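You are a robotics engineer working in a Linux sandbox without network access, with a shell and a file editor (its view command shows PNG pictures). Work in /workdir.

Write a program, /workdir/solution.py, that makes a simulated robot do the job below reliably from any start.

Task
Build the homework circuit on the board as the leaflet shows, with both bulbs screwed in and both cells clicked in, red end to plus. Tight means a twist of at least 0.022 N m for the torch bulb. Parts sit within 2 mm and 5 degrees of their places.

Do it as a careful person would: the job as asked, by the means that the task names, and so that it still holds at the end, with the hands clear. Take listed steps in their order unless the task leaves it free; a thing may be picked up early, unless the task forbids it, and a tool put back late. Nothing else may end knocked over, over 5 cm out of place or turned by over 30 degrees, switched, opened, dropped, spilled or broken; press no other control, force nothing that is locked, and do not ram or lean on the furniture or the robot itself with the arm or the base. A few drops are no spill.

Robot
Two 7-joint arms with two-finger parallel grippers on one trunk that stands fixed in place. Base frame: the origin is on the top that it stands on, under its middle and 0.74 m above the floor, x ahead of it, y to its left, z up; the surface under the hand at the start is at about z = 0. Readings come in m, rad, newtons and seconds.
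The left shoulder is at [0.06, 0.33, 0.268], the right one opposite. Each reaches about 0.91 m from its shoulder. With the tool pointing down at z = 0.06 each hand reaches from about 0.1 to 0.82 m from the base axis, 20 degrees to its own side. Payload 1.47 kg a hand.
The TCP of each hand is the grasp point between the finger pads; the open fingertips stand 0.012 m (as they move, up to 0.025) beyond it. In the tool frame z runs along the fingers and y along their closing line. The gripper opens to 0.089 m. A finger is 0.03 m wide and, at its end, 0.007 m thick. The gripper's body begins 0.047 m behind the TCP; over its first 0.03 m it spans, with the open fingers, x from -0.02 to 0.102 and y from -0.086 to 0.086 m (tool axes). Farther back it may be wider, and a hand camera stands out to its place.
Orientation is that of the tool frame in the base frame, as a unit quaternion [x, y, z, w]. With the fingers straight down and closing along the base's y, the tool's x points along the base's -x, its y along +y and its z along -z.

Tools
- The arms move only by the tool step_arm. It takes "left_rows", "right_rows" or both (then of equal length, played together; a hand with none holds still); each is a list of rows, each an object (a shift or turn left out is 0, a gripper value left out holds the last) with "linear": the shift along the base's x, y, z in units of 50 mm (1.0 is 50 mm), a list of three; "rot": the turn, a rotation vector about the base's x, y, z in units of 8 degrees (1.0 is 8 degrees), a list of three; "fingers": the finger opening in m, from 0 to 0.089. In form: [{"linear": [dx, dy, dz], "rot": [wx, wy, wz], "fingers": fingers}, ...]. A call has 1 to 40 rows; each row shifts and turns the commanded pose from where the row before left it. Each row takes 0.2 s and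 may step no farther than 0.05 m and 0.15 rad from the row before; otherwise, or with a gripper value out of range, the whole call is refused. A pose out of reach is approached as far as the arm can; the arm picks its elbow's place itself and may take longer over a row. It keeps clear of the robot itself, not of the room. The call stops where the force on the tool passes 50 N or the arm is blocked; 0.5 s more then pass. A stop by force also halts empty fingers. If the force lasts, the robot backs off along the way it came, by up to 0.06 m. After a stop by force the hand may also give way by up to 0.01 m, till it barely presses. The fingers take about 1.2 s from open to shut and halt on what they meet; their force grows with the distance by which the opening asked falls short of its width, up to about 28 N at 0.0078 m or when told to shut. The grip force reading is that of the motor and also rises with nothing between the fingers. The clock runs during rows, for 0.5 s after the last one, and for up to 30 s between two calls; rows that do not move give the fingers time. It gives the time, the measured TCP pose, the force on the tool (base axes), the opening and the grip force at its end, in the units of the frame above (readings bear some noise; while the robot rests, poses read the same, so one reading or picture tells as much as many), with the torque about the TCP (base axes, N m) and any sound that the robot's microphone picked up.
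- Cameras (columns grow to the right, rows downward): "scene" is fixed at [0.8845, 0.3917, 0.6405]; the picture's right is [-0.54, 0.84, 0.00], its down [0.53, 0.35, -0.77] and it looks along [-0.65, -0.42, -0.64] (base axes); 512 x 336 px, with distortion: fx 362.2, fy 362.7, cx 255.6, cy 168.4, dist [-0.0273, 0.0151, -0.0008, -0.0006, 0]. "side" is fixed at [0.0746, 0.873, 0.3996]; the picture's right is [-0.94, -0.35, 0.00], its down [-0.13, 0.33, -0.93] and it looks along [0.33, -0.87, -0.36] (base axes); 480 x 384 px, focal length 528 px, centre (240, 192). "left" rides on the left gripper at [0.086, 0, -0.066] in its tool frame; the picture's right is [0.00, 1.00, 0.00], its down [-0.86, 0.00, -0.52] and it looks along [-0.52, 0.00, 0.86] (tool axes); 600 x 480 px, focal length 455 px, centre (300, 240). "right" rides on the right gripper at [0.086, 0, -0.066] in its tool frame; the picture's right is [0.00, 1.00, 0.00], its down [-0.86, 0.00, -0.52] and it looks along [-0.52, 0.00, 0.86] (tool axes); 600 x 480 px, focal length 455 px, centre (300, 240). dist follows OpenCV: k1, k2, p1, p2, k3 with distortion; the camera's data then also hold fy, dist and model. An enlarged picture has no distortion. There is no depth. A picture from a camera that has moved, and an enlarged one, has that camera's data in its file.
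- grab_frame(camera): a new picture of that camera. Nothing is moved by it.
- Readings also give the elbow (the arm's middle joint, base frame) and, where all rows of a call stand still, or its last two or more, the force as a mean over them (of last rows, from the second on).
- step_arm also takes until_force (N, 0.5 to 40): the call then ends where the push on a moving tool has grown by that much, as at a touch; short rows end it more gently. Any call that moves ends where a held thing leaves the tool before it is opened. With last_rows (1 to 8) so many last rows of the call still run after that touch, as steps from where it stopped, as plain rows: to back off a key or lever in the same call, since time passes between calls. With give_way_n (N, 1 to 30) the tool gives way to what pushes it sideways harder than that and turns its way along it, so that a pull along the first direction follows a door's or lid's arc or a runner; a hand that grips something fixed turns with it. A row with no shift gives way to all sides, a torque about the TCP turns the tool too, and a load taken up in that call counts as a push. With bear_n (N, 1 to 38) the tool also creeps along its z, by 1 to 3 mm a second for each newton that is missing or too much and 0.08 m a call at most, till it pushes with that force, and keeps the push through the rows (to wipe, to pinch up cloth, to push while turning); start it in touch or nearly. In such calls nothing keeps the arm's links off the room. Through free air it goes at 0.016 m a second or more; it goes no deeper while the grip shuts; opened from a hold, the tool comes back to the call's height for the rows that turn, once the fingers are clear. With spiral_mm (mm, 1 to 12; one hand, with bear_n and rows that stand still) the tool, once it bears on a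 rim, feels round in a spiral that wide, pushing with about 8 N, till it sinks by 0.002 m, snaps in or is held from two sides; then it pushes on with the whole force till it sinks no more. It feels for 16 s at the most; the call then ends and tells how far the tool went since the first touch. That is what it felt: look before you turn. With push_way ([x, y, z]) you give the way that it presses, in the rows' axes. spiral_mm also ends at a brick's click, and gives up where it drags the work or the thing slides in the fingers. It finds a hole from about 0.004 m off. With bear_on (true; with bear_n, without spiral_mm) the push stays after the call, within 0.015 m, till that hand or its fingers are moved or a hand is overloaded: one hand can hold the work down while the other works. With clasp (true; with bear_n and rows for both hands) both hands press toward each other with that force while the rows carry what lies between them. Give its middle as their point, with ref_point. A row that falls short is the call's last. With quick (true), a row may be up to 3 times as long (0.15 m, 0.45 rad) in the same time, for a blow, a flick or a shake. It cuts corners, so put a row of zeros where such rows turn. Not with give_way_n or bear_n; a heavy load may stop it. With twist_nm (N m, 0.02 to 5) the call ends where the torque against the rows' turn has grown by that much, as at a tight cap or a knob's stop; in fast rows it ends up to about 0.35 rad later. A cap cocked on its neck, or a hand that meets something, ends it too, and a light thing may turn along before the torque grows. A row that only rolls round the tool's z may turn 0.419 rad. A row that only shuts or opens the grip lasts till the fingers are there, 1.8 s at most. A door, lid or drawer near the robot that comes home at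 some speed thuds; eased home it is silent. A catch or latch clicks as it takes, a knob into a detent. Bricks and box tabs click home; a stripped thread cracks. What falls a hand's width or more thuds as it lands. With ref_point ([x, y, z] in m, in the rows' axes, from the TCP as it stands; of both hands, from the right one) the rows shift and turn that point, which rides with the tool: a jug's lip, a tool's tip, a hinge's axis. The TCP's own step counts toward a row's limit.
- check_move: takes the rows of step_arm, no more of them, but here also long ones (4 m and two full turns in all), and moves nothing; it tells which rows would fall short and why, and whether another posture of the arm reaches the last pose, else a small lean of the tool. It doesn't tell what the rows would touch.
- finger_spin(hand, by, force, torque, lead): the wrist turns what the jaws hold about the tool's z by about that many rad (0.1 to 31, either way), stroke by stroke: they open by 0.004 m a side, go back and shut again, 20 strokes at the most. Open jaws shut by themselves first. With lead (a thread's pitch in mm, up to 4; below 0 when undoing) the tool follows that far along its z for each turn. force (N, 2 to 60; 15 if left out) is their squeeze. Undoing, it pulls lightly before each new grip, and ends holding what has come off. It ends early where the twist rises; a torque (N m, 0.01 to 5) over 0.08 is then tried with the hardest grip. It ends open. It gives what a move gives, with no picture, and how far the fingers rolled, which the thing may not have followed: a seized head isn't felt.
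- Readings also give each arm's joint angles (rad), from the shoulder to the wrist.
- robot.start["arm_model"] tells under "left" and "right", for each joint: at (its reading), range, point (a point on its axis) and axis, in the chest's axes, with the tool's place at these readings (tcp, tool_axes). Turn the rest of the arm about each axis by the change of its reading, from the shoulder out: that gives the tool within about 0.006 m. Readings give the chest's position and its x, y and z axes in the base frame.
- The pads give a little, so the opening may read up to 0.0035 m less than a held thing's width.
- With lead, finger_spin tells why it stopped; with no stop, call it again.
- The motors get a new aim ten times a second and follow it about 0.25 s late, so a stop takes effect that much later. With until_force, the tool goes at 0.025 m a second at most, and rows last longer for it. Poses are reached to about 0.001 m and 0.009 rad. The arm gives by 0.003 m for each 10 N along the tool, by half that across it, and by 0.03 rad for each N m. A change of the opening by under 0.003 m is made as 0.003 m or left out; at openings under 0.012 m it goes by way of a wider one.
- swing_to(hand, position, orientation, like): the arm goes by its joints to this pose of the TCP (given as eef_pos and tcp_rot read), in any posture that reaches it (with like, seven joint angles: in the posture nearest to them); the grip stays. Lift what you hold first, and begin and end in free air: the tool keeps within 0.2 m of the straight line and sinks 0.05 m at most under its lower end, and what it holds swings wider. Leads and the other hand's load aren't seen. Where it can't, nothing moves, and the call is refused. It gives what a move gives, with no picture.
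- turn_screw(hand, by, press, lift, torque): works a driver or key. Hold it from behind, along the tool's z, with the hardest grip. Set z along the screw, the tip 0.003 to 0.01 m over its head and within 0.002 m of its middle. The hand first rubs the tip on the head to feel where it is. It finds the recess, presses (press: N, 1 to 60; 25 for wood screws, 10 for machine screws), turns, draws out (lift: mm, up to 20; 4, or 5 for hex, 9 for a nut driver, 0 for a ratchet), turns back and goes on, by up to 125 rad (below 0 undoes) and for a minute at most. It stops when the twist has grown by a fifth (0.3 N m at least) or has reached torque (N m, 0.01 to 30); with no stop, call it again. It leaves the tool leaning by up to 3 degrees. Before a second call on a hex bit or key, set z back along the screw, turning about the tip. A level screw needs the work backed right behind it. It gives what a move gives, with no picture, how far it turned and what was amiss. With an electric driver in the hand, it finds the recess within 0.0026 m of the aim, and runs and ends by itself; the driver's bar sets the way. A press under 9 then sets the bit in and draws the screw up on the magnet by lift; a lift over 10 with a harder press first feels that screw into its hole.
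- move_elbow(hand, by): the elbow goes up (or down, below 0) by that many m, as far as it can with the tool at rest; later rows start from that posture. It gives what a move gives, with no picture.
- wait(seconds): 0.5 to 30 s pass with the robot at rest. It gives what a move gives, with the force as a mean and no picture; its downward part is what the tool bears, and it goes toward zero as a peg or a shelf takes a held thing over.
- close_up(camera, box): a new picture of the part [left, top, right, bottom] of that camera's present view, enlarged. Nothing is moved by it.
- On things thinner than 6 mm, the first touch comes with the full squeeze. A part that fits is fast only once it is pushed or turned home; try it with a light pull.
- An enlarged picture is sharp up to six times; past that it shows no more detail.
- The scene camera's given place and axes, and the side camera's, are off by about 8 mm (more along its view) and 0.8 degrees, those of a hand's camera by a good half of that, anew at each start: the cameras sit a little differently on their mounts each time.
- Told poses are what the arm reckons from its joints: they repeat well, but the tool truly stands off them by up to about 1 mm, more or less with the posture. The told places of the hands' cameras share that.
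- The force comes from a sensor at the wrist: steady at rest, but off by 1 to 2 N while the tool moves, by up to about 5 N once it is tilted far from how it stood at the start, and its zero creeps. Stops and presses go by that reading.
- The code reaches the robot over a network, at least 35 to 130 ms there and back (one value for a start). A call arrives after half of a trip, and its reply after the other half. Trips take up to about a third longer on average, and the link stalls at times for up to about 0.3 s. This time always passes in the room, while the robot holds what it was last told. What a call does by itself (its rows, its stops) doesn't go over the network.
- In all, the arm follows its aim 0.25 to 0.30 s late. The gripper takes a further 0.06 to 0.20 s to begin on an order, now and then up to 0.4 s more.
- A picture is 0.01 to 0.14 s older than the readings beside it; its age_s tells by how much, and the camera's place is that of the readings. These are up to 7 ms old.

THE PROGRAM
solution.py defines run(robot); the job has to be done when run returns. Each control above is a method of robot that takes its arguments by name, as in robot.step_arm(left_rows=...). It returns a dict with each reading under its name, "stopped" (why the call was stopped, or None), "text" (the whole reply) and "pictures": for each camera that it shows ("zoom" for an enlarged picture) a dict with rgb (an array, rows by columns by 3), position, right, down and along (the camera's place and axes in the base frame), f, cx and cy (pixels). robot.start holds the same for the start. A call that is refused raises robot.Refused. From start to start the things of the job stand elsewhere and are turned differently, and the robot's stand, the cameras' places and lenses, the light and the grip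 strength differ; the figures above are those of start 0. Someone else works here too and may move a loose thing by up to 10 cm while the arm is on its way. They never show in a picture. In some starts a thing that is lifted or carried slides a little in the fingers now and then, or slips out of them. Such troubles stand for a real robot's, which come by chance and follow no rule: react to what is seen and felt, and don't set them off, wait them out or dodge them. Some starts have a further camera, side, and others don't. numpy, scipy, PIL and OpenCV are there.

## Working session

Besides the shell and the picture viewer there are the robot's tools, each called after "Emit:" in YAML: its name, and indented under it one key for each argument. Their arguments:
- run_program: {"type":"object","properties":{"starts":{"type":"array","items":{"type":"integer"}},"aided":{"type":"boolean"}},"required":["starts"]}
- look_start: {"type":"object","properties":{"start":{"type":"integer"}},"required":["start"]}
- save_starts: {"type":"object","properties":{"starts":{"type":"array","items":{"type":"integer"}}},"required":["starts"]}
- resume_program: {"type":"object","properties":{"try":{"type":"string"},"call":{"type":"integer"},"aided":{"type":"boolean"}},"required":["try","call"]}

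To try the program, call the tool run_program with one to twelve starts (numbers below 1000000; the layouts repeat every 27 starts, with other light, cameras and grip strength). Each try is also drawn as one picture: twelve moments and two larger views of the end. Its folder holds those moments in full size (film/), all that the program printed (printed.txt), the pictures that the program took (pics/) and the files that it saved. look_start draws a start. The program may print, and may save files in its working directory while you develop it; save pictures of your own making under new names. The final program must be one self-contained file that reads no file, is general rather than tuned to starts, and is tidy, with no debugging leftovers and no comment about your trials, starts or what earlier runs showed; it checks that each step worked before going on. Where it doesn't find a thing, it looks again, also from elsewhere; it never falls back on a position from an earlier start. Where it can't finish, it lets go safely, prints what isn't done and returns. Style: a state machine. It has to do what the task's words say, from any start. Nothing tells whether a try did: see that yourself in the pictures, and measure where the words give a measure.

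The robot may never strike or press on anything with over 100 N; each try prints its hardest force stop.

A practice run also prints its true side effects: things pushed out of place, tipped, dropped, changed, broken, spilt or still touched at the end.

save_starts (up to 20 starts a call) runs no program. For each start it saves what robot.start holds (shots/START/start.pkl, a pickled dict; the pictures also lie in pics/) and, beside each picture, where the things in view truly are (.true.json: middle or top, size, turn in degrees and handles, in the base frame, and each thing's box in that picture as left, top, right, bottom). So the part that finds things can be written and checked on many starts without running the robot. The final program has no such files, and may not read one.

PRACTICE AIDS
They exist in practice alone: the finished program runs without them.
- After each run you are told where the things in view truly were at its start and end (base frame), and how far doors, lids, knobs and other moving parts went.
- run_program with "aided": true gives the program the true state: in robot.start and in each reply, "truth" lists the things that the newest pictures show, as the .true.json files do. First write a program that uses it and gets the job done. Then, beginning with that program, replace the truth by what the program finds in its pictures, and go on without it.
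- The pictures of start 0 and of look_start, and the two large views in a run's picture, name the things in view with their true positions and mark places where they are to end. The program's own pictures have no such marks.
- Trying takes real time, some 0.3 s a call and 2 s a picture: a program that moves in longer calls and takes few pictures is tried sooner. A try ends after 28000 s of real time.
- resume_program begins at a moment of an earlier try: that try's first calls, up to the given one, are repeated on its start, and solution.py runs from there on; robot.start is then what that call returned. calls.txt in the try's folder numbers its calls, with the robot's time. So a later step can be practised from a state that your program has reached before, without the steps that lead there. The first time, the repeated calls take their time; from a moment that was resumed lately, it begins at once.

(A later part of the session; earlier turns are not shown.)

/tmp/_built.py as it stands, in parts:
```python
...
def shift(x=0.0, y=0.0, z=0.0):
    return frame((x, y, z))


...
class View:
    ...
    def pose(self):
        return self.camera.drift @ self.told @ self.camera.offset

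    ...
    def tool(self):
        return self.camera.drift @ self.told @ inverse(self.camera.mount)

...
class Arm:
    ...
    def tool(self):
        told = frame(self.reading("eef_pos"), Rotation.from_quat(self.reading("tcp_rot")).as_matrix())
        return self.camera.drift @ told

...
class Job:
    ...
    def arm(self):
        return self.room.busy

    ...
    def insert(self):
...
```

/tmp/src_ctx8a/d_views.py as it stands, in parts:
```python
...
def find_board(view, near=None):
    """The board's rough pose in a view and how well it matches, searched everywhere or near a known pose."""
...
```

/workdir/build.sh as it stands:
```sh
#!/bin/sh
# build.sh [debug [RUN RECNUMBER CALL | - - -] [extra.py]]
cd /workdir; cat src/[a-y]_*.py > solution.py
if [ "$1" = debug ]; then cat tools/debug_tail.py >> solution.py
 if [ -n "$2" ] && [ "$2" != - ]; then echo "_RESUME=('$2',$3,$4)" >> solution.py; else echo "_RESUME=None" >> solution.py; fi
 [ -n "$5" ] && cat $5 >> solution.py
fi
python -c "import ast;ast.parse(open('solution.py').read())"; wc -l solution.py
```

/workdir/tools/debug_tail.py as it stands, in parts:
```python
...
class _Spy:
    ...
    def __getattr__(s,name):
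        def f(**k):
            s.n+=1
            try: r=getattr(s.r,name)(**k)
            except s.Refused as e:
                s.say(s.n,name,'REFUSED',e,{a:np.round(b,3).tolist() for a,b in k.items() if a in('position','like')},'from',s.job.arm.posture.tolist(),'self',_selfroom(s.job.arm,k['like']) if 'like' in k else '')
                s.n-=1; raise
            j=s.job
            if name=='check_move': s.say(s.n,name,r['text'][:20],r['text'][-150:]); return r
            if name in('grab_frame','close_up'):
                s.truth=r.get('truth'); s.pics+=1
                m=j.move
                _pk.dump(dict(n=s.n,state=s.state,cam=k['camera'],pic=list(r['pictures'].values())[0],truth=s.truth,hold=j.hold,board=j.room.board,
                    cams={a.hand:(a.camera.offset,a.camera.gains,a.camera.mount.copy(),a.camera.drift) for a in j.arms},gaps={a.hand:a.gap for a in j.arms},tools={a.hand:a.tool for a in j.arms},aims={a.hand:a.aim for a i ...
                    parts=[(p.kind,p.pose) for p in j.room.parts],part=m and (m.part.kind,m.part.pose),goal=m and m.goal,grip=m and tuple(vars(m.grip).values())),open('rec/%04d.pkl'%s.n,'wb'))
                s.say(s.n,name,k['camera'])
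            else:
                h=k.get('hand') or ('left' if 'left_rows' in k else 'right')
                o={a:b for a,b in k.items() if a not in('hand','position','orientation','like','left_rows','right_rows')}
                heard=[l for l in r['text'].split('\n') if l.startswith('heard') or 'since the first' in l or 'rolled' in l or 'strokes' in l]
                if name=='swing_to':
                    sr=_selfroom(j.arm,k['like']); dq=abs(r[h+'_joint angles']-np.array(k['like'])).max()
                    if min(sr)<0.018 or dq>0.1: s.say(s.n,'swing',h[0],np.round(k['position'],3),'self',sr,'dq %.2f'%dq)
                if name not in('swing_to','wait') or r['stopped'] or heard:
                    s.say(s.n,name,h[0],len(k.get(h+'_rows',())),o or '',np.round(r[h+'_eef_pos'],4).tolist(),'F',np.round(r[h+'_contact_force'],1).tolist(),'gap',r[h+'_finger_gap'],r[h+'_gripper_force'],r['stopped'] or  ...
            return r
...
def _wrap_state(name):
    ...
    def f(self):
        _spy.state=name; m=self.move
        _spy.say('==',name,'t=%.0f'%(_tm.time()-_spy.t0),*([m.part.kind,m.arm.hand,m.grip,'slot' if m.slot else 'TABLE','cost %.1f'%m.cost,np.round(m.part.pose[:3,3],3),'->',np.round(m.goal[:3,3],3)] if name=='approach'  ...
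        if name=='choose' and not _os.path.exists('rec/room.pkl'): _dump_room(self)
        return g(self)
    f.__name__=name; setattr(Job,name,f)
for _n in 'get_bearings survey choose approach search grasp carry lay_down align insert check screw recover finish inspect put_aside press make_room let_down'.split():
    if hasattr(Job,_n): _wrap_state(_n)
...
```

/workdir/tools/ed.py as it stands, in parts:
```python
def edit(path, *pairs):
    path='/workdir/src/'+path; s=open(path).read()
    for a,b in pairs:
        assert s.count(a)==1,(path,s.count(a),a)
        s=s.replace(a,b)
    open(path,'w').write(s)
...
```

```bash
cd /workdir && python - <<'EOF'
p='tools/debug_tail.py'; s=open(p).read()
s=s.replace("goal=m and m.goal,grip=m and tuple(vars(m.grip).values()))","goal=getattr(m,'goal',None),grip=tuple(vars(m.grip).values()) if hasattr(m,'grip') else None)")
s=s.replace("if name=='approach' else []))","if name=='approach' else [m.part.kind,m.arm.hand,'DRAG' if m.presses else 'PUSH',np.round(m.part.pose[:3,3],3),np.round(m.stroke,3),'tool',np.round(m.start.tool[:3,3],3),np.round(m.start.tool[:3,2],2)] if name=='shove' else []))")
s=s.replace("'get_bearings survey choose approach","'get_bearings survey choose shove approach")
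open(p,'w').write(s)
EOF
./build.sh; python tools/lint.py; cat tools/lint.py; cat tools/lg.sh tools/story.sh
```

```text
2352 solution.py
undefined set()
unused []
724     pose, score = max((find_board(view, shift(z=lift) @ rough) for lift in (-0.014, 0, 0.014)), key=lambda item: item[1])
import ast,builtins,re
s=open('/workdir/solution.py').read(); t=ast.parse(s)
names={n.id for n in ast.walk(t) if isinstance(n,ast.Name) and isinstance(n.ctx,ast.Load)}
defs={n.id for n in ast.walk(t) if isinstance(n,ast.Name) and isinstance(n.ctx,ast.Store)}|{n.name for n in ast.walk(t) if isinstance(n,(ast.FunctionDef,ast.ClassDef))}|{n.arg for n in ast.walk(t) if isinstance(n,ast.arg)}|{(a.asname or a.name) for n in ast.walk(t) if isinstance(n,(ast.Import,ast.ImportFrom)) for a in n.names}|{n.name for n in ast.walk(t) if isinstance(n,ast.ExceptHandler)}
print('undefined',names-defs-set(dir(builtins)))
top=[n.name for n in ast.walk(t) if isinstance(n,(ast.FunctionDef,ast.ClassDef))]+[x.id for n in t.body if isinstance(n,ast.Assign) for tt in n.targets for x in ast.walk(tt) if isinstance(x,ast.Name)]
print('unused',[n for n in top if len(re.findall(r'\b'+n+r'\b',s))<2 and n[:2]!='__'])
for i,l in enumerate(s.split('\n')):
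    if len(l)>120: print(i+1,l)
#!/bin/sh
# lg.sh run from to : short log
sed -n "${2:-1},${3:-9999}p" /workdir/runs/$1/log.txt | grep -v "^[0-9]* grab_frame\|step_arm . [12]  " | sed "s/step_arm //; s/'until_force'/uf/; s/; the commanded pose.*row's line[^h]*//; s/stopped in row/STOP/; s/(left hand): //; s/(right hand): //; s/the force on the tool changed by as much as was asked/force/; s/Grip(yaw=/G(/; s/lean=//; s/offset=//; s/, shallow=False//; s/False/F/g; s/True/T/g" | cut -c1-${W:-200}
#!/bin/sh
# story.sh RUN [from [to]]
grep -n "== approach\|>>\|FALL" /workdir/runs/$1/log.txt | awk -F: -v a=${2:-0} -v b=${3:-99999} '$1>=a && $1<=b' | sed "s/Grip(yaw=/(/; s/ lean=//; s/ offset=//; s/, shallow=False//; s/, shallow=True/,S/; s/, room=0.0045//; s/, room=0.0028/,n/; s/== approach t=[0-9]* //; s/left/l/; s/right (/r (/; s/; the commanded.*//; s/  */ /g; s/-> \[.*//" | grep -v "forced fall\|has slipped out" | cut -c1-${W:-130}
```

```bash
cd /workdir && cat > /tmp/e.py <<'EOF'
import sys; sys.path.insert(0,'tools')
from ed import *
edit('d_views.py') 
edit('e_fit.py',('''    pose, score = max((find_board(view, shift(z=lift) @ rough) for lift in (-0.014, 0, 0.014)), key=lambda item: item[1])
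''','''    matches = [find_board(view, shift(z=lift) @ rough) for lift in (-0.014, 0, 0.014)]
    pose, score = max(matches, key=lambda match: match[1])
'''))
EOF
python /tmp/e.py; ./build.sh debug
```

```text
2455 solution.py
```

Emit:
run_program:
  starts: [101,82,83,85,86,91,95,96,57,64]
  aided: true

```text
start 101: the program ran to its end; ended at 1313 s after 715 calls; force stops 0; side effects: none; picture: runs/029_start101/film.png
truly, at the start (base frame, m): blue link middle [0.334, 0.212, 0.008], turned -95.0 degrees; blue link middle [0.26, 0.23, 0.008], turned 63.0 degrees; blue link middle [0.161, 0.085, 0.008], turned 120.0 degrees; blue link middle [0.124, 0.22, 0.008], turned -129.0 degrees; blue link middle [0.313, 0.319, 0.008], turned -30.0 degrees; red switch block middle [0.212, -0.167, 0.014], turned -10.0 degrees; green resistor block middle [0.453, 0.266, 0.011], turned 132.0 degrees; yellow bulb holder middle [0.294, -0.242, 0.013], turned -16.0 degrees; yellow bulb holder middle [0.159, -0.281, 0.013], turned -25.0 degrees; torch bulb middle [0.179, -0.02, 0.007], turned 138.0 degrees; red-tipped cell middle [0.302, -0.146, 0.007], turned 18.0 degrees; torch bulb middle [0.443, -0.311, 0.007], turned -157.0 degrees; red-tipped cell middle [0.272, -0.302, 0.007], turned 68.0 degrees; bulb and cell rack middle [0.395, -0.223, 0.007], turned -90.0 degrees; circuit leaflet middle [0.605, 0.1, 0.133], turned -92.0 degrees; wooden push knob middle [0.365, 0.425, 0.017], turned -90.0 degrees
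truly, at the end (base frame, m): blue link middle [0.28, 0.055, 0.02], turned 0.0 degrees; blue link middle [0.315, 0.09, 0.02], turned 90.0 degrees; blue link middle [0.315, -0.05, 0.02], turned 90.0 degrees; blue link middle [0.35, -0.085, 0.02], turned 0.0 degrees; blue link middle [0.35, 0.125, 0.02], turned -180.0 degrees; red switch block middle [0.385, -0.051, 0.026], turned -90.0 degrees; green resistor block middle [0.28, -0.015, 0.023], turned 0.0 degrees; yellow bulb holder middle [0.315, 0.019, 0.025], turned -89.0 degrees; yellow bulb holder middle [0.245, 0.02, 0.025], turned 91.0 degrees; torch bulb middle [0.315, 0.019, 0.043], turned 31.0 degrees; red-tipped cell middle [0.385, 0.02, 0.023], turned -90.0 degrees; torch bulb middle [0.245, 0.02, 0.043], turned 104.0 degrees; red-tipped cell middle [0.385, 0.09, 0.023], turned -90.0 degrees; steel barrel middle [0.245, 0.515, 0.045], turned -90.0 degrees
the fingers did not get hold of the bulb
real 1847 s, 715 calls, 116 pictures

start 82: the program ran to its end; ended at 1122 s after 531 calls; force stops 0; side effects: none; picture: runs/029_start82/film.png
truly, at the start (base frame, m): blue link middle [0.285, 0.689, 0.008], turned 175.0 degrees; blue link middle [0.327, 0.753, 0.008], turned 59.0 degrees; blue link middle [0.286, 0.634, 0.008], turned 173.0 degrees; blue link middle [0.365, 0.632, 0.008], turned 166.0 degrees; blue link middle [0.144, 0.572, 0.008], turned -48.0 degrees; red switch block middle [0.185, 0.447, 0.014], turned -115.0 degrees; green resistor block middle [0.252, 0.589, 0.011], turned 15.0 degrees; yellow bulb holder middle [0.157, 0.347, 0.013], turned 81.0 degrees; yellow bulb holder middle [0.244, 0.055, 0.013], turned 110.0 degrees; torch bulb middle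 [0.086, 0.135, 0.007], turned -134.0 degrees; red-tipped cell middle [0.324, 0.021, 0.007], turned -106.0 degrees; torch bulb middle [0.228, 0.117, 0.007], turned -109.0 degrees; red-tipped cell middle [0.251, 0.214, 0.007], turned 111.0 degrees; white plug middle [0.559, 0.01, 0.005], turned 0.0 degrees; green plug middle [0.627, 0.004, 0.005], turned 0.0 degrees; bulb and cell rack middle [0.395, 0.177, 0.007], turned -90.0 degrees
truly, at the end (base frame, m): blue link middle [0.285, 0.689, 0.008], turned 175.0 degrees; blue link middle [0.327, 0.753, 0.008], turned 59.0 degrees; blue link middle [0.286, 0.634, 0.008], turned 173.0 degrees; blue link middle [0.365, 0.632, 0.008], turned 166.0 degrees; blue link middle [0.144, 0.572, 0.008], turned -48.0 degrees; red switch block middle [0.34, 0.422, 0.026], turned 134.0 degrees; green resistor block middle [0.281, 0.385, 0.023], turned 0.0 degrees; yellow bulb holder middle [0.157, 0.347, 0.013], turned 81.0 degrees; yellow bulb holder middle [0.245, 0.42, 0.025], turned -90.0 degrees; torch bulb middle [0.086, 0.135, 0.007], turned -134.0 degrees; red-tipped cell middle [0.324, 0.021, 0.007], turned -106.0 degrees; torch bulb middle [0.228, 0.117, 0.007], turned -109.0 degrees; red-tipped cell middle [0.251, 0.214, 0.007], turned 111.0 degrees; orange seal ring middle [0.228, 0.82, 0.004], turned -90.0 degrees; steel barrel middle [0.245, 0.915, 0.045], turned -90.0 degrees; rubber buffer middle [0.3, 0.825, 0.007], turned -90.0 degrees
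carry: the left arm did not get to where it was sent: stopped (left hand): the held thing left the tool; the commanded pose is now the measured one
the switch has slipped out of the fingers
approach: there is no clear way for the arm
there is no way yet to fill the holder at (0.000, 0.000) on the board
there is no way yet to fill the holder at (0.000, 0.000) on the board
there is no way yet to fill the holder at (0.000, 0.000) on the board
there is no way yet to fill the holder at (0.000, 0.000) on the board
there is no way yet to fill the holder at (0.000, 0.000) on the board
there is no way yet to fill the holder at (0.000, 0.000) on the board
there is no way yet to fill the holder at (0.000, 0.000) on the board
there is no way yet to fill the holder at (0.000, 0.000) on the board
there is no way yet to fill the holder at (0.000, 0.000) on the board
there is no way yet to fill the holder at (0.000, 0.000) on the board
giving up after too many setbacks in a row
not done: the switch at (0.070, -0.070) on the board
not done: the holder at (0.000, 0.000) on the board
not done: the link at (0.035, 0.105) on the board
not done: the link at (0.000, 0.070) on the board
not done: the link at (-0.035, 0.035) on the board
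not done: the link at (0.000, -0.070) on the board
not done: the link at (0.035, -0.105) on the board
not done: the cell at (0.070, 0.000) on the board
not done: the cell at (0.070, 0.070) on the board
not done: the bulb at (0.000, 0.000) on the board
not done: the bulb at (-0.070, 0.000) on the board
real 2513 s, 531 calls, 122 pictures

start 83: the program ran to its end; ended at 1081 s after 629 calls; force stops 0; side effects: none; picture: runs/029_start83/film.png
truly, at the start (base frame, m): blue link middle [0.11, 0.207, 0.008], turned 60.0 degrees; blue link middle [0.453, 0.194, 0.008], turned 77.0 degrees; blue link middle [0.146, 0.031, 0.008], turned 177.0 degrees; blue link middle [0.017, 0.223, 0.008], turned 95.0 degrees; blue link middle [0.209, 0.213, 0.008], turned -171.0 degrees; red switch block middle [0.557, -0.281, 0.014], turned 85.0 degrees; green resistor block middle [0.387, 0.232, 0.011], turned 112.0 degrees; yellow bulb holder middle [0.26, -0.346, 0.013], turned -160.0 degrees; yellow bulb holder middle [0.154, -0.253, 0.013], turned -44.0 degrees; torch bulb middle [0.461, 0.087, 0.007], turned -39.0 degrees; red-tipped cell middle [0.308, -0.187, 0.007], turned 90.0 degrees; torch bulb middle [0.296, -0.246, 0.007], turned -96.0 degrees; red-tipped cell middle [0.173, -0.142, 0.007], turned 151.0 degrees; circuit leaflet middle [0.601, -0.023, 0.133], turned -88.0 degrees; wooden push knob middle [0.365, 0.425, 0.017], turned -90.0 degrees; white piston middle [0.34, 0.515, 0.066], turned -90.0 degrees
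truly, at the end (base frame, m): blue link middle [0.315, -0.05, 0.02], turned -90.0 degrees; blue link middle [0.315, 0.09, 0.02], turned -90.0 degrees; blue link middle [0.35, 0.125, 0.02], turned -180.0 degrees; blue link middle [0.35, -0.085, 0.02], turned -180.0 degrees; blue link middle [0.28, 0.055, 0.02], turned -179.0 degrees; red switch block middle [0.385, -0.05, 0.026], turned -90.0 degrees; green resistor block middle [0.28, -0.015, 0.023], turned 0.0 degrees; yellow bulb holder middle [0.315, 0.02, 0.025], turned 89.0 degrees; yellow bulb holder middle [0.245, 0.02, 0.025], turned -90.0 degrees; torch bulb middle [0.315, 0.02, 0.043], turned -30.0 degrees; red-tipped cell middle [0.385, 0.02, 0.023], turned -90.0 degrees; torch bulb middle [0.245, 0.02, 0.043], turned -69.0 degrees; red-tipped cell middle [0.385, 0.09, 0.023], turned -90.0 degrees; steel barrel middle [0.245, 0.515, 0.045], turned -90.0 degrees; red crossbar middle [0.212, 0.87, 0.007], turned -90.0 degrees
real 1539 s, 628 calls, 106 pictures

start 85: the program ran to its end; ended at 1153 s after 685 calls; force stops 0; side effects: none; picture: runs/029_start85/film.png
truly, at the start (base frame, m): blue link middle [0.195, 0.096, 0.008], turned 9.0 degrees; blue link middle [0.389, 0.133, 0.008], turned 19.0 degrees; blue link middle [0.362, 0.257, 0.008], turned 63.0 degrees; blue link middle [0.283, 0.237, 0.008], turned -106.0 degrees; blue link middle [0.169, -0.027, 0.008], turned 69.0 degrees; red switch block middle [0.175, -0.236, 0.014], turned -160.0 degrees; green resistor block middle [0.306, 0.112, 0.011], turned -47.0 degrees; yellow bulb holder middle [0.439, -0.369, 0.013], turned 170.0 degrees; yellow bulb holder middle [0.153, -0.145, 0.013], turned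 7.0 degrees; torch bulb middle [0.311, -0.259, 0.007], turned -120.0 degrees; red-tipped cell middle [0.574, -0.36, 0.007], turned 169.0 degrees; torch bulb middle [0.338, -0.35, 0.012], turned 79.0 degrees; red-tipped cell middle [0.239, -0.386, 0.007], turned 146.0 degrees; bulb and cell rack middle [0.336, -0.347, 0.007], turned -83.0 degrees; circuit leaflet middle [0.589, -0.074, 0.133], turned -81.0 degrees; wooden push knob middle [0.365, 0.325, 0.017], turned -90.0 degrees
truly, at the end (base frame, m): blue link middle [0.35, -0.185, 0.02], turned 180.0 degrees; blue link middle [0.28, -0.045, 0.02], turned 0.0 degrees; blue link middle [0.35, 0.025, 0.02], turned 180.0 degrees; blue link middle [0.315, -0.01, 0.02], turned -90.0 degrees; blue link middle [0.315, -0.15, 0.02], turned 90.0 degrees; red switch block middle [0.385, -0.15, 0.026], turned 90.0 degrees; green resistor block middle [0.28, -0.115, 0.023], turned 0.0 degrees; yellow bulb holder middle [0.245, -0.08, 0.025], turned 89.0 degrees; yellow bulb holder middle [0.315, -0.08, 0.025], turned -91.0 degrees; torch bulb middle [0.315, -0.08, 0.043], turned -27.0 degrees; red-tipped cell middle [0.385, -0.08, 0.023], turned -90.0 degrees; torch bulb middle [0.245, -0.08, 0.043], turned 128.0 degrees; red-tipped cell middle [0.385, -0.01, 0.023], turned -90.0 degrees
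the fingers did not get hold of the bulb
real 1632 s, 685 calls, 112 pictures

start 86: the program ran to its end; ended at 1486 s after 914 calls; force stops 0; side effects: none; picture: runs/029_start86/film.png
truly, at the start (base frame, m): blue link middle [0.429, 0.035, 0.008], turned -91.0 degrees; blue link middle [0.1, -0.085, 0.008], turned 84.0 degrees; blue link middle [0.407, 0.222, 0.008], turned -90.0 degrees; blue link middle [0.137, 0.096, 0.008], turned -179.0 degrees; blue link middle [0.167, 0.036, 0.008], turned -18.0 degrees; red switch block middle [0.262, -0.437, 0.014], turned 143.0 degrees; green resistor block middle [0.195, 0.145, 0.011], turned -102.0 degrees; yellow bulb holder middle [0.211, -0.317, 0.013], turned -12.0 degrees; yellow bulb holder middle [0.103, -0.199, 0.013], turned -58.0 degrees; torch bulb middle [0.197, -0.171, 0.007], turned -18.0 degrees; red-tipped cell middle [0.491, -0.4, 0.007], turned -169.0 degrees; torch bulb middle [0.412, -0.397, 0.007], turned -63.0 degrees; red-tipped cell middle [0.152, -0.131, 0.007], turned -50.0 degrees; circuit leaflet middle [0.597, -0.023, 0.133], turned -82.0 degrees; bulb and cell rack middle [0.395, -0.323, 0.007], turned -90.0 degrees; wooden push knob middle [0.365, 0.325, 0.017], turned -90.0 degrees
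truly, at the end (base frame, m): blue link middle [0.35, -0.185, 0.02], turned 0.0 degrees; blue link middle [0.315, -0.15, 0.02], turned 90.0 degrees; blue link middle [0.28, -0.045, 0.02], turned 0.0 degrees; blue link middle [0.35, 0.025, 0.02], turned 0.0 degrees; blue link middle [0.315, -0.01, 0.02], turned 90.0 degrees; red switch block middle [0.385, -0.15, 0.026], turned -90.0 degrees; green resistor block middle [0.28, -0.115, 0.023], turned 0.0 degrees; yellow bulb holder middle [0.315, -0.08, 0.025], turned -90.0 degrees; yellow bulb holder middle [0.245, -0.08, 0.025], turned 91.0 degrees; torch bulb middle [0.315, -0.08, 0.043], turned -11.0 degrees; red-tipped cell middle [0.385, -0.01, 0.023], turned -90.0 degrees; torch bulb middle [0.245, -0.08, 0.043], turned 113.0 degrees; red-tipped cell middle [0.385, -0.08, 0.023], turned -90.0 degrees; red crossbar middle [0.212, 0.77, 0.007], turned -90.0 degrees; pillar block middle [0.325, 0.722, 0.013], turned 0.0 degrees
the switch is not where it was
approach: there is no clear way for the arm
carry: there is no clear way for the arm
carry: there is no clear way for the arm
insert: the holder did not go into its place
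insert: the holder did not go into its place
approach: there is no clear way for the arm
approach: there is no room for the fingers at the holder
real 2106 s, 914 calls, 156 pictures

start 91: the program ran to its end; ended at 1458 s after 869 calls; force stops 0; side effects: none; picture: runs/029_start91/film.png
truly, at the start (base frame, m): blue link middle [0.411, 0.303, 0.008], turned -164.0 degrees; blue link middle [0.167, -0.048, 0.008], turned 60.0 degrees; blue link middle [0.206, 0.284, 0.008], turned 63.0 degrees; blue link middle [0.474, 0.235, 0.008], turned -116.0 degrees; blue link middle [0.484, 0.38, 0.008], turned 102.0 degrees; red switch block middle [0.229, -0.214, 0.014], turned 8.0 degrees; green resistor block middle [0.312, 0.267, 0.011], turned -123.0 degrees; yellow bulb holder middle [0.138, -0.119, 0.013], turned 41.0 degrees; yellow bulb holder middle [0.294, -0.27, 0.013], turned -59.0 degrees; torch bulb middle [0.424, 0.024, 0.007], turned -19.0 degrees; red-tipped cell middle [0.308, -0.115, 0.007], turned -64.0 degrees; torch bulb middle [0.395, -0.262, 0.007], turned 106.0 degrees; red-tipped cell middle [0.196, 0.089, 0.007], turned -90.0 degrees; circuit leaflet middle [0.598, -0.027, 0.133], turned -91.0 degrees; bulb and cell rack middle [0.395, -0.173, 0.007], turned -90.0 degrees; wooden push knob middle [0.365, 0.475, 0.017], turned -90.0 degrees
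truly, at the end (base frame, m): blue link middle [0.315, 0.0, 0.02], turned 90.0 degrees; blue link middle [0.28, 0.105, 0.02], turned 179.0 degrees; blue link middle [0.35, -0.035, 0.02], turned 0.0 degrees; blue link middle [0.315, 0.14, 0.02], turned 90.0 degrees; blue link middle [0.35, 0.175, 0.02], turned 0.0 degrees; red switch block middle [0.385, 0.0, 0.026], turned 90.0 degrees; green resistor block middle [0.28, 0.035, 0.023], turned 180.0 degrees; yellow bulb holder middle [0.245, 0.07, 0.025], turned 91.0 degrees; yellow bulb holder middle [0.315, 0.07, 0.025], turned 90.0 degrees; torch bulb middle [0.245, 0.07, 0.043], turned 76.0 degrees; red-tipped cell middle [0.385, 0.07, 0.023], turned -90.0 degrees; torch bulb middle [0.315, 0.07, 0.043], turned 15.0 degrees; red-tipped cell middle [0.385, 0.14, 0.023], turned -90.0 degrees; steel barrel middle [0.245, 0.565, 0.045], turned -90.0 degrees
the switch is not where it was
real 1975 s, 869 calls, 140 pictures

start 95: the program ran to its end; ended at 1108 s after 680 calls; force stops 0; side effects: none; picture: runs/029_start95/film.png
truly, at the start (base frame, m): blue link middle [0.396, 0.861, 0.008], turned -95.0 degrees; blue link middle [0.249, 0.768, 0.008], turned 74.0 degrees; blue link middle [0.141, 0.54, 0.008], turned -164.0 degrees; blue link middle [0.19, 0.723, 0.008], turned 148.0 degrees; blue link middle [0.434, 0.585, 0.008], turned -103.0 degrees; red switch block middle [0.54, 0.31, 0.014], turned 156.0 degrees; green resistor block middle [0.148, 0.813, 0.011], turned -6.0 degrees; yellow bulb holder middle [0.265, 0.168, 0.013], turned -180.0 degrees; yellow bulb holder middle [0.299, 0.323, 0.013], turned 162.0 degrees; torch bulb middle [0.164, 0.457, 0.007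], turned -103.0 degrees; red-tipped cell middle [0.187, 0.336, 0.007], turned -166.0 degrees; torch bulb middle [0.434, 0.405, 0.007], turned -78.0 degrees; red-tipped cell middle [0.283, 0.12, 0.007], turned 47.0 degrees; orange seal ring middle [0.228, 0.92, 0.004], turned -90.0 degrees; white plug middle [0.559, 0.11, 0.005], turned 0.0 degrees; bulb and cell rack middle [0.395, 0.277, 0.007], turned -90.0 degrees
truly, at the end (base frame, m): blue link middle [0.35, 0.625, 0.02], turned 0.0 degrees; blue link middle [0.316, 0.59, 0.02], turned -90.0 degrees; blue link middle [0.316, 0.45, 0.02], turned -90.0 degrees; blue link middle [0.281, 0.555, 0.02], turned -180.0 degrees; blue link middle [0.35, 0.415, 0.02], turned -180.0 degrees; red switch block middle [0.385, 0.45, 0.026], turned 90.0 degrees; green resistor block middle [0.28, 0.485, 0.023], turned 180.0 degrees; yellow bulb holder middle [0.315, 0.52, 0.025], turned -90.0 degrees; yellow bulb holder middle [0.245, 0.52, 0.025], turned -90.0 degrees; torch bulb middle [0.315, 0.52, 0.043], turned 50.0 degrees; red-tipped cell middle [0.385, 0.59, 0.023], turned -90.0 degrees; torch bulb middle [0.245, 0.52, 0.043], turned 127.0 degrees; red-tipped cell middle [0.385, 0.52, 0.023], turned -90.0 degrees
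the switch is not where it was
carry: the left arm did not get to where it was sent: stopped (left hand): the held thing left the tool; the commanded pose is now the measured one
the link has slipped out of the fingers
grasp: the link did not come up with the hand: stopped in row 7 (left hand): the held thing left the tool; the commanded pose is now the measured one
the link has slipped out of the fingers
real 1590 s, 679 calls, 125 pictures

start 96: the program ran to its end; ended at 1239 s after 714 calls; force stops 0; side effects: none; picture: runs/029_start96/film.png
truly, at the start (base frame, m): blue link middle [0.35, 0.128, 0.008], turned 155.0 degrees; blue link middle [0.363, 0.199, 0.008], turned -67.0 degrees; blue link middle [0.241, 0.104, 0.008], turned -13.0 degrees; blue link middle [0.159, -0.083, 0.008], turned 133.0 degrees; blue link middle [0.105, 0.154, 0.008], turned -175.0 degrees; red switch block middle [0.169, -0.445, 0.014], turned 134.0 degrees; green resistor block middle [0.1, -0.023, 0.011], turned -167.0 degrees; yellow bulb holder middle [0.092, -0.175, 0.013], turned 14.0 degrees; yellow bulb holder middle [0.342, -0.237, 0.013], turned 1.0 degrees; torch bulb middle [0.387, -0.336, 0.012], turned -34.0 degrees; red-tipped cell middle [0.078, -0.072, 0.007], turned 163.0 degrees; torch bulb middle [0.2, -0.261, 0.007], turned -144.0 degrees; red-tipped cell middle [0.515, -0.336, 0.007], turned -36.0 degrees; circuit leaflet middle [0.575, -0.029, 0.133], turned -87.0 degrees; bulb and cell rack middle [0.378, -0.332, 0.007], turned -81.0 degrees; white plug middle [0.559, -0.49, 0.005], turned 0.0 degrees
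truly, at the end (base frame, m): blue link middle [0.315, -0.01, 0.02], turned -90.0 degrees; blue link middle [0.35, 0.025, 0.02], turned 0.0 degrees; blue link middle [0.35, -0.185, 0.02], turned 180.0 degrees; blue link middle [0.28, -0.045, 0.02], turned -180.0 degrees; blue link middle [0.315, -0.15, 0.02], turned 90.0 degrees; red switch block middle [0.385, -0.15, 0.026], turned -90.0 degrees; green resistor block middle [0.28, -0.115, 0.023], turned 0.0 degrees; yellow bulb holder middle [0.245, -0.08, 0.025], turned -89.0 degrees; yellow bulb holder middle [0.315, -0.08, 0.025], turned -90.0 degrees; torch bulb middle [0.245, -0.08, 0.043], turned 113.0 degrees; red-tipped cell middle [0.385, -0.01, 0.023], turned -90.0 degrees; torch bulb middle [0.315, -0.08, 0.043], turned -169.0 degrees; red-tipped cell middle [0.385, -0.08, 0.023], turned -90.0 degrees; red crossbar middle [0.212, 0.77, 0.007], turned -90.0 degrees; pillar block middle [0.325, 0.722, 0.013], turned 0.0 degrees
the bulb is not where it was
real 1659 s, 714 calls, 115 pictures

start 57: the program ran to its end; ended at 1612 s after 939 calls; force stops 0; side effects: none; picture: runs/029_start57/film.png
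truly, at the start (base frame, m): blue link middle [0.558, 0.244, 0.008], turned 107.0 degrees; blue link middle [0.403, 0.165, 0.008], turned 102.0 degrees; blue link middle [0.148, -0.04, 0.008], turned 106.0 degrees; blue link middle [0.21, 0.173, 0.008], turned 61.0 degrees; blue link middle [0.16, -0.12, 0.008], turned 179.0 degrees; red switch block middle [0.129, -0.188, 0.014], turned 71.0 degrees; green resistor block middle [0.204, 0.097, 0.011], turned 151.0 degrees; yellow bulb holder middle [0.51, -0.35, 0.013], turned 21.0 degrees; yellow bulb holder middle [0.289, -0.457, 0.013], turned -129.0 degrees; torch bulb middle [0.434, -0.216, 0.007], turned -164.0 degrees; red-tipped cell middle [0.221, -0.389, 0.007], turned 48.0 degrees; torch bulb middle [0.195, -0.215, 0.007], turned 110.0 degrees; red-tipped cell middle [0.335, -0.298, 0.009], turned 162.0 degrees; bulb and cell rack middle [0.397, -0.321, 0.007], turned -86.0 degrees; circuit leaflet middle [0.571, -0.057, 0.133], turned -91.0 degrees; wooden push knob middle [0.365, 0.325, 0.017], turned -90.0 degrees
truly, at the end (base frame, m): blue link middle [0.35, -0.185, 0.02], turned 180.0 degrees; blue link middle [0.315, -0.15, 0.02], turned 90.0 degrees; blue link middle [0.28, -0.045, 0.02], turned -180.0 degrees; blue link middle [0.35, 0.025, 0.02], turned -180.0 degrees; blue link middle [0.315, -0.01, 0.02], turned 90.0 degrees; red switch block middle [0.385, -0.151, 0.026], turned -90.0 degrees; green resistor block middle [0.28, -0.115, 0.023], turned 0.0 degrees; yellow bulb holder middle [0.315, -0.08, 0.025], turned 90.0 degrees; yellow bulb holder middle [0.245, -0.08, 0.025], turned 91.0 degrees; torch bulb middle [0.245, -0.08, 0.043], turned -146.0 degrees; red-tipped cell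 middle [0.385, -0.01, 0.023], turned -90.0 degrees; torch bulb middle [0.315, -0.08, 0.043], turned -115.0 degrees; red-tipped cell middle [0.385, -0.08, 0.023], turned -90.0 degrees
approach: there is no room for the fingers at the bulb
the cell did not click in
the cell did not click in
the cell did not click in
the cell did not click in
the cell did not click in
the cell did not click in
the cell did not click in
the cell did not click in
the cell did not click in
the cell did not click in
the cell did not click in
the cell did not click in
the cell did not click in
the cell did not click in
giving up after too many setbacks in a row
not done: the cell at (0.070, 0.070) on the board
real 2078 s, 939 calls, 148 pictures

start 64: the program ran to its end; ended at 1231 s after 731 calls; force stops 0; side effects: none; picture: runs/029_start64/film.png
truly, at the start (base frame, m): blue link middle [0.411, 0.302, 0.008], turned -164.0 degrees; blue link middle [0.167, -0.048, 0.008], turned 60.0 degrees; blue link middle [0.206, 0.284, 0.008], turned 63.0 degrees; blue link middle [0.474, 0.235, 0.008], turned -116.0 degrees; blue link middle [0.484, 0.38, 0.008], turned 102.0 degrees; red switch block middle [0.229, -0.214, 0.014], turned 8.0 degrees; green resistor block middle [0.312, 0.267, 0.011], turned -124.0 degrees; yellow bulb holder middle [0.138, -0.119, 0.013], turned 41.0 degrees; yellow bulb holder middle [0.294, -0.27, 0.013], turned -59.0 degrees; torch bulb middle [0.424, 0.024, 0.007], turned -19.0 degrees; red-tipped cell middle [0.308, -0.115, 0.007], turned -64.0 degrees; torch bulb middle [0.395, -0.263, 0.007], turned 106.0 degrees; red-tipped cell middle [0.196, 0.089, 0.007], turned -90.0 degrees; circuit leaflet middle [0.598,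 -0.027, 0.133], turned -91.0 degrees; wooden push knob middle [0.365, 0.475, 0.017], turned -90.0 degrees; white piston middle [0.34, 0.565, 0.066], turned -90.0 degrees
truly, at the end (base frame, m): blue link middle [0.315, 0.0, 0.02], turned -90.0 degrees; blue link middle [0.28, 0.105, 0.02], turned 0.0 degrees; blue link middle [0.35, -0.035, 0.02], turned 0.0 degrees; blue link middle [0.315, 0.14, 0.02], turned -90.0 degrees; blue link middle [0.35, 0.175, 0.02], turned 0.0 degrees; red switch block middle [0.385, 0.0, 0.026], turned -90.0 degrees; green resistor block middle [0.28, 0.035, 0.023], turned 0.0 degrees; yellow bulb holder middle [0.245, 0.07, 0.025], turned -90.0 degrees; yellow bulb holder middle [0.315, 0.07, 0.025], turned -90.0 degrees; torch bulb middle [0.245, 0.07, 0.043], turned 75.0 degrees; red-tipped cell middle [0.385, 0.07, 0.023], turned -90.0 degrees; torch bulb middle [0.315, 0.07, 0.043], turned -8.0 degrees; red-tipped cell middle [0.385, 0.14, 0.023], turned -90.0 degrees; steel barrel middle [0.245, 0.565, 0.045], turned -90.0 degrees
approach: there is no room for the fingers at the switch
the fingers did not get hold of the cell
real 1660 s, 731 calls, 117 pictures
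```

```bash
cd /workdir; tools/story.sh 029_start82; grep -n "== shove" runs/029_*/log.txt
```

```text
46:switch l (0,30,0.0) slot cost 3.2 [0.185 0.447 0.008] 
61:>> carry: the l arm did not get to where it was sent: stopped (left hand): the held thing left the tool
78:switch l (270,50,0.007,n) TABLE cost 8.6 [0.328 0.429 0.031] 
81:>> approach: there is no clear way for the arm
105:resistor l (180,-15,0.0) slot cost 1.9 [0.252 0.588 0.008] 
140:holder l (180,-30,0.0) slot cost 2.0 [0.244 0.055 0.008] 
176:>> there is no way yet to fill the holder at (0.000, 0.000) on the board
184:>> there is no way yet to fill the holder at (0.000, 0.000) on the board
190:>> there is no way yet to fill the holder at (0.000, 0.000) on the board
224:>> there is no way yet to fill the holder at (0.000, 0.000) on the board
230:>> there is no way yet to fill the holder at (0.000, 0.000) on the board
247:>> there is no way yet to fill the holder at (0.000, 0.000) on the board
253:>> there is no way yet to fill the holder at (0.000, 0.000) on the board
269:>> there is no way yet to fill the holder at (0.000, 0.000) on the board
275:>> there is no way yet to fill the holder at (0.000, 0.000) on the board
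292:>> there is no way yet to fill the holder at (0.000, 0.000) on the board
297:>> giving up after too many setbacks in a row
299:>> not done: the switch at (0.070, -0.070) on the board
300:>> not done: the holder at (0.000, 0.000) on the board
301:>> not done: the link at (0.035, 0.105) on the board
302:>> not done: the link at (0.000, 0.070) on the board
303:>> not done: the link at (-0.035, 0.035) on the board
304:>> not done: the link at (0.000, -0.070) on the board
305:>> not done: the link at (0.035, -0.105) on the board
306:>> not done: the cell at (0.070, 0.000) on the board
307:>> not done: the cell at (0.070, 0.070) on the board
308:>> not done: the bulb at (0.000, 0.000) on the board
309:>> not done: the bulb at (-0.070, 0.000) on the board
310:>> real 2513 s, 531 calls, 122 pictures
runs/029_start101/log.txt:559:== shove t=1446 bulb left PUSH [ 0.439 -0.306  0.007] [0.06 0.   0.  ] tool [ 0.42  -0.301  0.031] [ 0.   -0.41 -0.91]
runs/029_start82/log.txt:84:== shove t=329 switch left PUSH [0.328 0.429 0.031] [ 0.014 -0.008  0.   ] tool [0.29  0.434 0.042] [-0.1  -0.18 -0.98]
```

```bash
cd /workdir && grep -n "did not click" runs/029_start57/log.txt | head -3; n=$(grep -n "did not click" runs/029_start57/log.txt | head -1 | cut -d: -f1); W=190 tools/lg.sh 029_start57 $((n-45)) $((n+35))
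```

```text
647:>> the cell did not click in
670:>> the cell did not click in
693:>> the cell did not click in
604 l 7  [0.2238, -0.0874, 0.117] F [0.4, 0.1, -0.1] gap 0.0244 0.0 
== screw t=1332
607 swing l [0.234 0.098 0.125] self [0.041, 0.211] dq 0.12
608 swing l [ 0.245 -0.079  0.128] self [0.12, 0.235] dq 0.16
609 l 15 {uf: 4.0} [0.2453, -0.0785, 0.0737] F [0.0, 0.4, 0.2] gap 0.0244 0.0 
610 finger_spin l 0 {'by': 16, 'force': 20, 'torque': 0.06, 'lead': 1.8} [0.2457, -0.0796, 0.0718] F [-0.2, 0.5, 0.3] gap 0.0227 0.1 the twist at the wrist rose to the torque asked for finge
611 l 7  [0.2456, -0.0796, 0.1272] F [-0.7, 0.6, 0.2] gap 0.0227 0.1 
== check t=1421
   board share 0.95 n 61 moved [0.3 0.  0. ] [ 0.12  0.01 -0.02]
   part bulb hits 26/31 sure 0.84 moved [1.3 0.2 0.4] [-0.  0. -0.] err [-0.3  0.4  6. ] yaw 108.1/-146.0
   height bulb 0.7
== choose t=1423
== inspect t=1423
   height switch -0.6
   height resistor -0.1
   height holder -0.9
   height holder -0.3
   height link -0.8
   height link -0.9
   height link -0.9
   height link -0.4
   height link -0.7
   height cell 0.8
   height cell 3.1
   height bulb 0.2
   height bulb 0.4
== choose t=1456
== press t=1456
635 r 13 {uf: 4.0} [0.383, -0.0106, 0.0648] F [1.0, 0.5, -0.2] gap 0.0 14.5 
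636 r 28 {uf: 20.0} [0.3837, -0.0103, 0.0518] F [1.0, -0.2, 1.6] gap 0.0 14.8 STOP 24 forcehe tool got
637 r 15 {uf: 40.0} [0.3836, -0.01, 0.0513] F [-4.9, -8.2, 27.5] gap 0.0 21.7 
638 r 7  [0.3811, -0.0105, 0.0969] F [0.7, 0.3, -0.4] gap 0.0 14.1 
>> the cell did not click in
== search t=1482
641 swing r [0.375 0.008 0.156] self [0.183, 0.23] dq 0.13
648 swing r [ 0.364 -0.048  0.215] self [0.183, 0.239] dq 0.17
   board share 0.98 n 91 moved [-0.6 -0.   0.1] [-0.14  0.06  0.07]
   board share 0.97 n 124 moved [-0.4 -1.5 -0.2] [-0.22  0.03  0.06]
   board share 0.99 n 102 moved [-0.5 -0.5 -0.3] [-0.14  0.09 -0.01]
   height cell 0.3
== choose t=1505
== press t=1505
658 r 13 {uf: 4.0} [0.3826, -0.011, 0.0648] F [0.6, 0.4, -0.4] gap 0.0 19.8 
659 r 28 {uf: 20.0} [0.3834, -0.0103, 0.052] F [0.3, -0.3, 1.8] gap 0.0 19.9 STOP 24 forcehe tool got
660 r 15 {uf: 40.0} [0.3839, -0.0098, 0.0514] F [-8.1, -8.3, 30.3] gap 0.0 21.7 
661 r 7  [0.3827, -0.0108, 0.096] F [0.7, 0.5, -0.4] gap 0.0 20.0 
>> the cell did not click in
== search t=1532
670 swing r [ 0.367 -0.039  0.217] self [0.183, 0.258] dq 0.12
   board share 0.99 n 108 moved [-0.8 -0.8  0.3] [-0.24  0.16  0.04]
   board share 0.96 n 100 moved [-0.  -0.2 -0.1] [-0.18  0.05  0.02]
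   board share 0.96 n 95 moved [-0.5 -0.1 -0. ] [-0.14  0.09  0.05]
   height cell 0.2
== choose t=1552
```

```bash
cd /workdir && for r in 029_start57 029_start101 029_start83 029_start85 029_start86 029_start91 029_start95 029_start96 029_start64; do echo $r; grep -A7 "== press" runs/$r/log.txt | grep "until_force': [24]0" | head -4| sed "s/step_arm //; s/'until_force'/uf/; s/stopped in row/STOP/; s/(.*hand).*got//" | cut -c1-150; grep "height cell" runs/$r/log.txt | head -4 | tr '\n' ' '; echo; done
```

```text
029_start57
438 l 28 {uf: 20.0} [0.3857, -0.0789, 0.0537] F [-0.5, 0.8, 1.7] gap 0.0 22.0 STOP 22  heard: snap
492 l 28 {uf: 20.0} [0.386, -0.0089, 0.0538] F [-0.4, 1.0, 2.0] gap 0.0 22.0 STOP 22  heard: snap
636 r 28 {uf: 20.0} [0.3837, -0.0103, 0.0518] F [1.0, -0.2, 1.6] gap 0.0 14.8 STOP 24 
637 r 15 {uf: 40.0} [0.3836, -0.01, 0.0513] F [-4.9, -8.2, 27.5] gap 0.0 21.7 
   height cell 0.5    height cell 0.4    height cell 0.8    height cell 3.1 
029_start101
433 l 28 {uf: 20.0} [0.3852, 0.0188, 0.0538] F [0.0, 0.0, 1.8] gap 0.0 23.2 STOP 23  heard: snap
471 l 28 {uf: 20.0} [0.3853, 0.0888, 0.0538] F [0.3, 0.0, 1.4] gap 0.0 22.1 STOP 22  heard: snap
   height cell -0.0    height cell 1.3    height cell -0.1    height cell -0.2 
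029_start83
467 l 28 {uf: 20.0} [0.3863, 0.0202, 0.0544] F [1.3, 0.8, 2.5] gap 0.0 22.4 STOP 21  heard: snap
515 l 28 {uf: 20.0} [0.3857, 0.0902, 0.0541] F [0.5, 1.3, 1.9] gap 0.0 22.6 STOP 22  heard: snap
   height cell 5.5    height cell 0.0    height cell 0.7    height cell -0.1 
029_start85
449 r 28 {uf: 20.0} [0.3853, -0.0808, 0.0535] F [0.3, 0.3, 0.7] gap 0.0 19.6 STOP 22  heard: snap
511 l 28 {uf: 20.0} [0.3859, -0.0112, 0.054] F [-0.1, 0.2, 0.8] gap 0.0 21.1 STOP 22  heard: snap
   height cell -0.1    height cell 0.4    height cell -0.7    height cell 0.5 
029_start86
656 l 28 {uf: 20.0} [0.386, -0.0804, 0.0547] F [-0.1, 0.9, 1.2] gap 0.0 22.5 STOP 22  heard: snap
697 r 28 {uf: 20.0} [0.3859, -0.0094, 0.0543] F [1.3, -0.9, 1.5] gap 0.0 21.4 STOP 22  heard: snap
   height cell 0.1    height cell 6.2    height cell 0.3    height cell 0.3 
029_start91
579 l 28 {uf: 20.0} [0.3854, 0.0689, 0.0542] F [0.8, -0.3, 0.9] gap 0.0 23.2 STOP 22  heard: snap
638 r 28 {uf: 20.0} [0.3862, 0.1403, 0.0545] F [0.6, 0.7, 1.3] gap 0.0 22.0 STOP 23  heard: snap
   height cell 0.1    height cell 1.6    height cell 0.1    height cell 0.6 
029_start95
508 l 28 {uf: 20.0} [0.3848, 0.5196, 0.0541] F [0.2, -0.3, 1.6] gap 0.0 22.3 STOP 21  heard: snap
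562 l 28 {uf: 20.0} [0.3852, 0.5902, 0.0542] F [0.6, 0.1, 1.1] gap 0.0 21.9 STOP 22  heard: snap
   height cell -0.0    height cell 0.1    height cell -0.2    height cell 0.3 
029_start96
449 r 28 {uf: 20.0} [0.3866, -0.0798, 0.0543] F [0.4, -0.4, 1.4] gap 0.0 22.7 STOP 21  heard: snap
523 l 28 {uf: 20.0} [0.3856, -0.011, 0.0544] F [-0.5, 0.8, 1.9] gap 0.0 22.3 STOP 21  heard: snap
   height cell 5.1    height cell 0.2    height cell 1.4    height cell 0.8 
029_start64
443 l 28 {uf: 20.0} [0.3856, 0.0684, 0.0544] F [0.7, 0.3, 1.0] gap 0.0 18.6 STOP 22  heard: snap
537 r 28 {uf: 20.0} [0.3863, 0.1399, 0.0547] F [1.0, 0.1, 0.9] gap 0.0 20.0 STOP 22  heard: snap
   height cell 0.1    height cell None    height cell 0.3    height cell -1.0 
```

```bash
cd /workdir && W=200 tools/lg.sh 029_start82 44 105; W=200 tools/lg.sh 029_start82 170 232
```

```text
   calibrated [0.3154 0.4195 0.012 ] -0.04 [(array([ 2. ,  3. , -1.6]), array([ 0.07, -0.28, -0.62]), array([-0.1,  0.3])), (array([ 0.5, -1.7,  3.5]), array([-0.23,  0.06,  0.23]), array([ 0.1, -0.3]
== choose t=219
== approach t=221 switch left G(0, 30, 0.0, room=0.0045) slot cost 3.2 [0.185 0.447 0.008] -> [0.385 0.349 0.02 ]
   part switch hits 120/130 sure 0.92 moved [0.  0.1 0. ] [0.  0.  0.2] err [-0.3 -0.1 -0.5] yaw 64.6/-115.0
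== grasp t=241
119 l 15 {uf: 4.0} [0.1864, 0.4498, 0.0322] F [-1.2, 0.5, -0.6] gap 0.0271 0.0 
124 l 7  [0.1867, 0.4494, 0.0876] F [-1.3, 0.5, -0.9] gap 0.018 21.9 
== carry t=255
127 swing l [0.385 0.346 0.098] self [0.166, 0.172] dq 0.67
127 swing_to l 0  [0.3665, 0.3877, 0.1015] F [-0.1, 0.5, 0.0] gap 0.0065 0.0 stopped the held thing left the tool; the commanded pose is now the measured one
>> carry: the left arm did not get to where it was sent: stopped the held thing left the tool; the commanded pose is now the measured one
== recover t=266
>> the switch has slipped out of the fingers
== search t=266
   board share 0.95 n 234 moved [-0.4 -0.1  0.2] [-0.03  0.04 -0.01]
   board share 0.96 n 223 moved [-0.2 -0.1 -0.2] [-0.01 -0.01 -0.01]
   board share 0.90 n 232 moved [-0.4  0.1 -0. ] [-0.01  0.04  0.01]
   height switch None
== choose t=315
== approach t=316 switch left G(270, 50, 0.007, room=0.0028) TABLE cost 8.6 [0.328 0.429 0.031] -> [0.32  0.239 0.009]
>> approach: there is no clear way for the arm
== recover t=328
== choose t=328
== shove t=329 switch left PUSH [0.328 0.429 0.031] [ 0.014 -0.008  0.   ] tool [0.29  0.434 0.042] [-0.1  -0.18 -0.98]
157 l 14 {uf: 4.0} [0.2904, 0.4341, 0.0466] F [-0.4, 0.3, -0.3] gap 0.0 17.2 
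158 l 6 {uf: 4.0} [0.2904, 0.4344, 0.0425] F [-0.6, 0.2, -0.2] gap 0.0 16.5 
159 l 10 {uf: 8.0} [0.3039, 0.426, 0.0424] F [-0.6, 0.3, -0.3] gap 0.0 16.9 
160 l 7  [0.3033, 0.4264, 0.0978] F [-0.7, 0.3, -0.4] gap 0.0 16.7 
== search t=350
   board share 0.99 n 240 moved [-0.1 -0.2 -0.1] [-0.03 -0.   -0.  ]
   board share 0.98 n 238 moved [-0.1  0.1 -0. ] [-0.02  0.05 -0.01]
   board share 0.99 n 234 moved [-0.2 -0.   0. ] [-0.    0.06 -0.02]
   height switch None
== choose t=402
== approach t=404 resistor left G(180, -15, 0.0, room=0.0045) slot cost 1.9 [0.252 0.588 0.008] -> [0.28  0.385 0.02 ]
   board share 0.92 n 110 moved [ 0.1 -0.1 -0.1] [-0.06  0.08  0.02]
   part holder hits 95/100 sure 0.95 moved [ 0.3  0.1 -0.4] [0.1 0.2 0.1] err [ 0.6 -0.9 -0.4] yaw -90.0/-90.0
   height holder -0.4
== choose t=764
== make_room t=867
>> there is no way yet to fill the holder at (0.000, 0.000) on the board
== choose t=908
== make_room t=1015
>> there is no way yet to fill the holder at (0.000, 0.000) on the board
== choose t=1059
== make_room t=1156
>> there is no way yet to fill the holder at (0.000, 0.000) on the board
== search t=1193
   board share 1.00 n 129 moved [-0.1 -0.1 -0.1] [-0.02  0.   -0.01]
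   board share 0.98 n 83 moved [ 0.1 -0.2 -0.2] [-0.02  0.01  0.01]
   board share 1.00 n 64 moved [ 0.  -0.1 -0.4] [-0.02 -0.02 -0.02]
   height holder None
== choose t=1321
== make_room t=1436
>> there is no way yet to fill the holder at (0.000, 0.000) on the board
== choose t=1482
== make_room t=1572
>> there is no way yet to fill the holder at (0.000, 0.000) on the board
```

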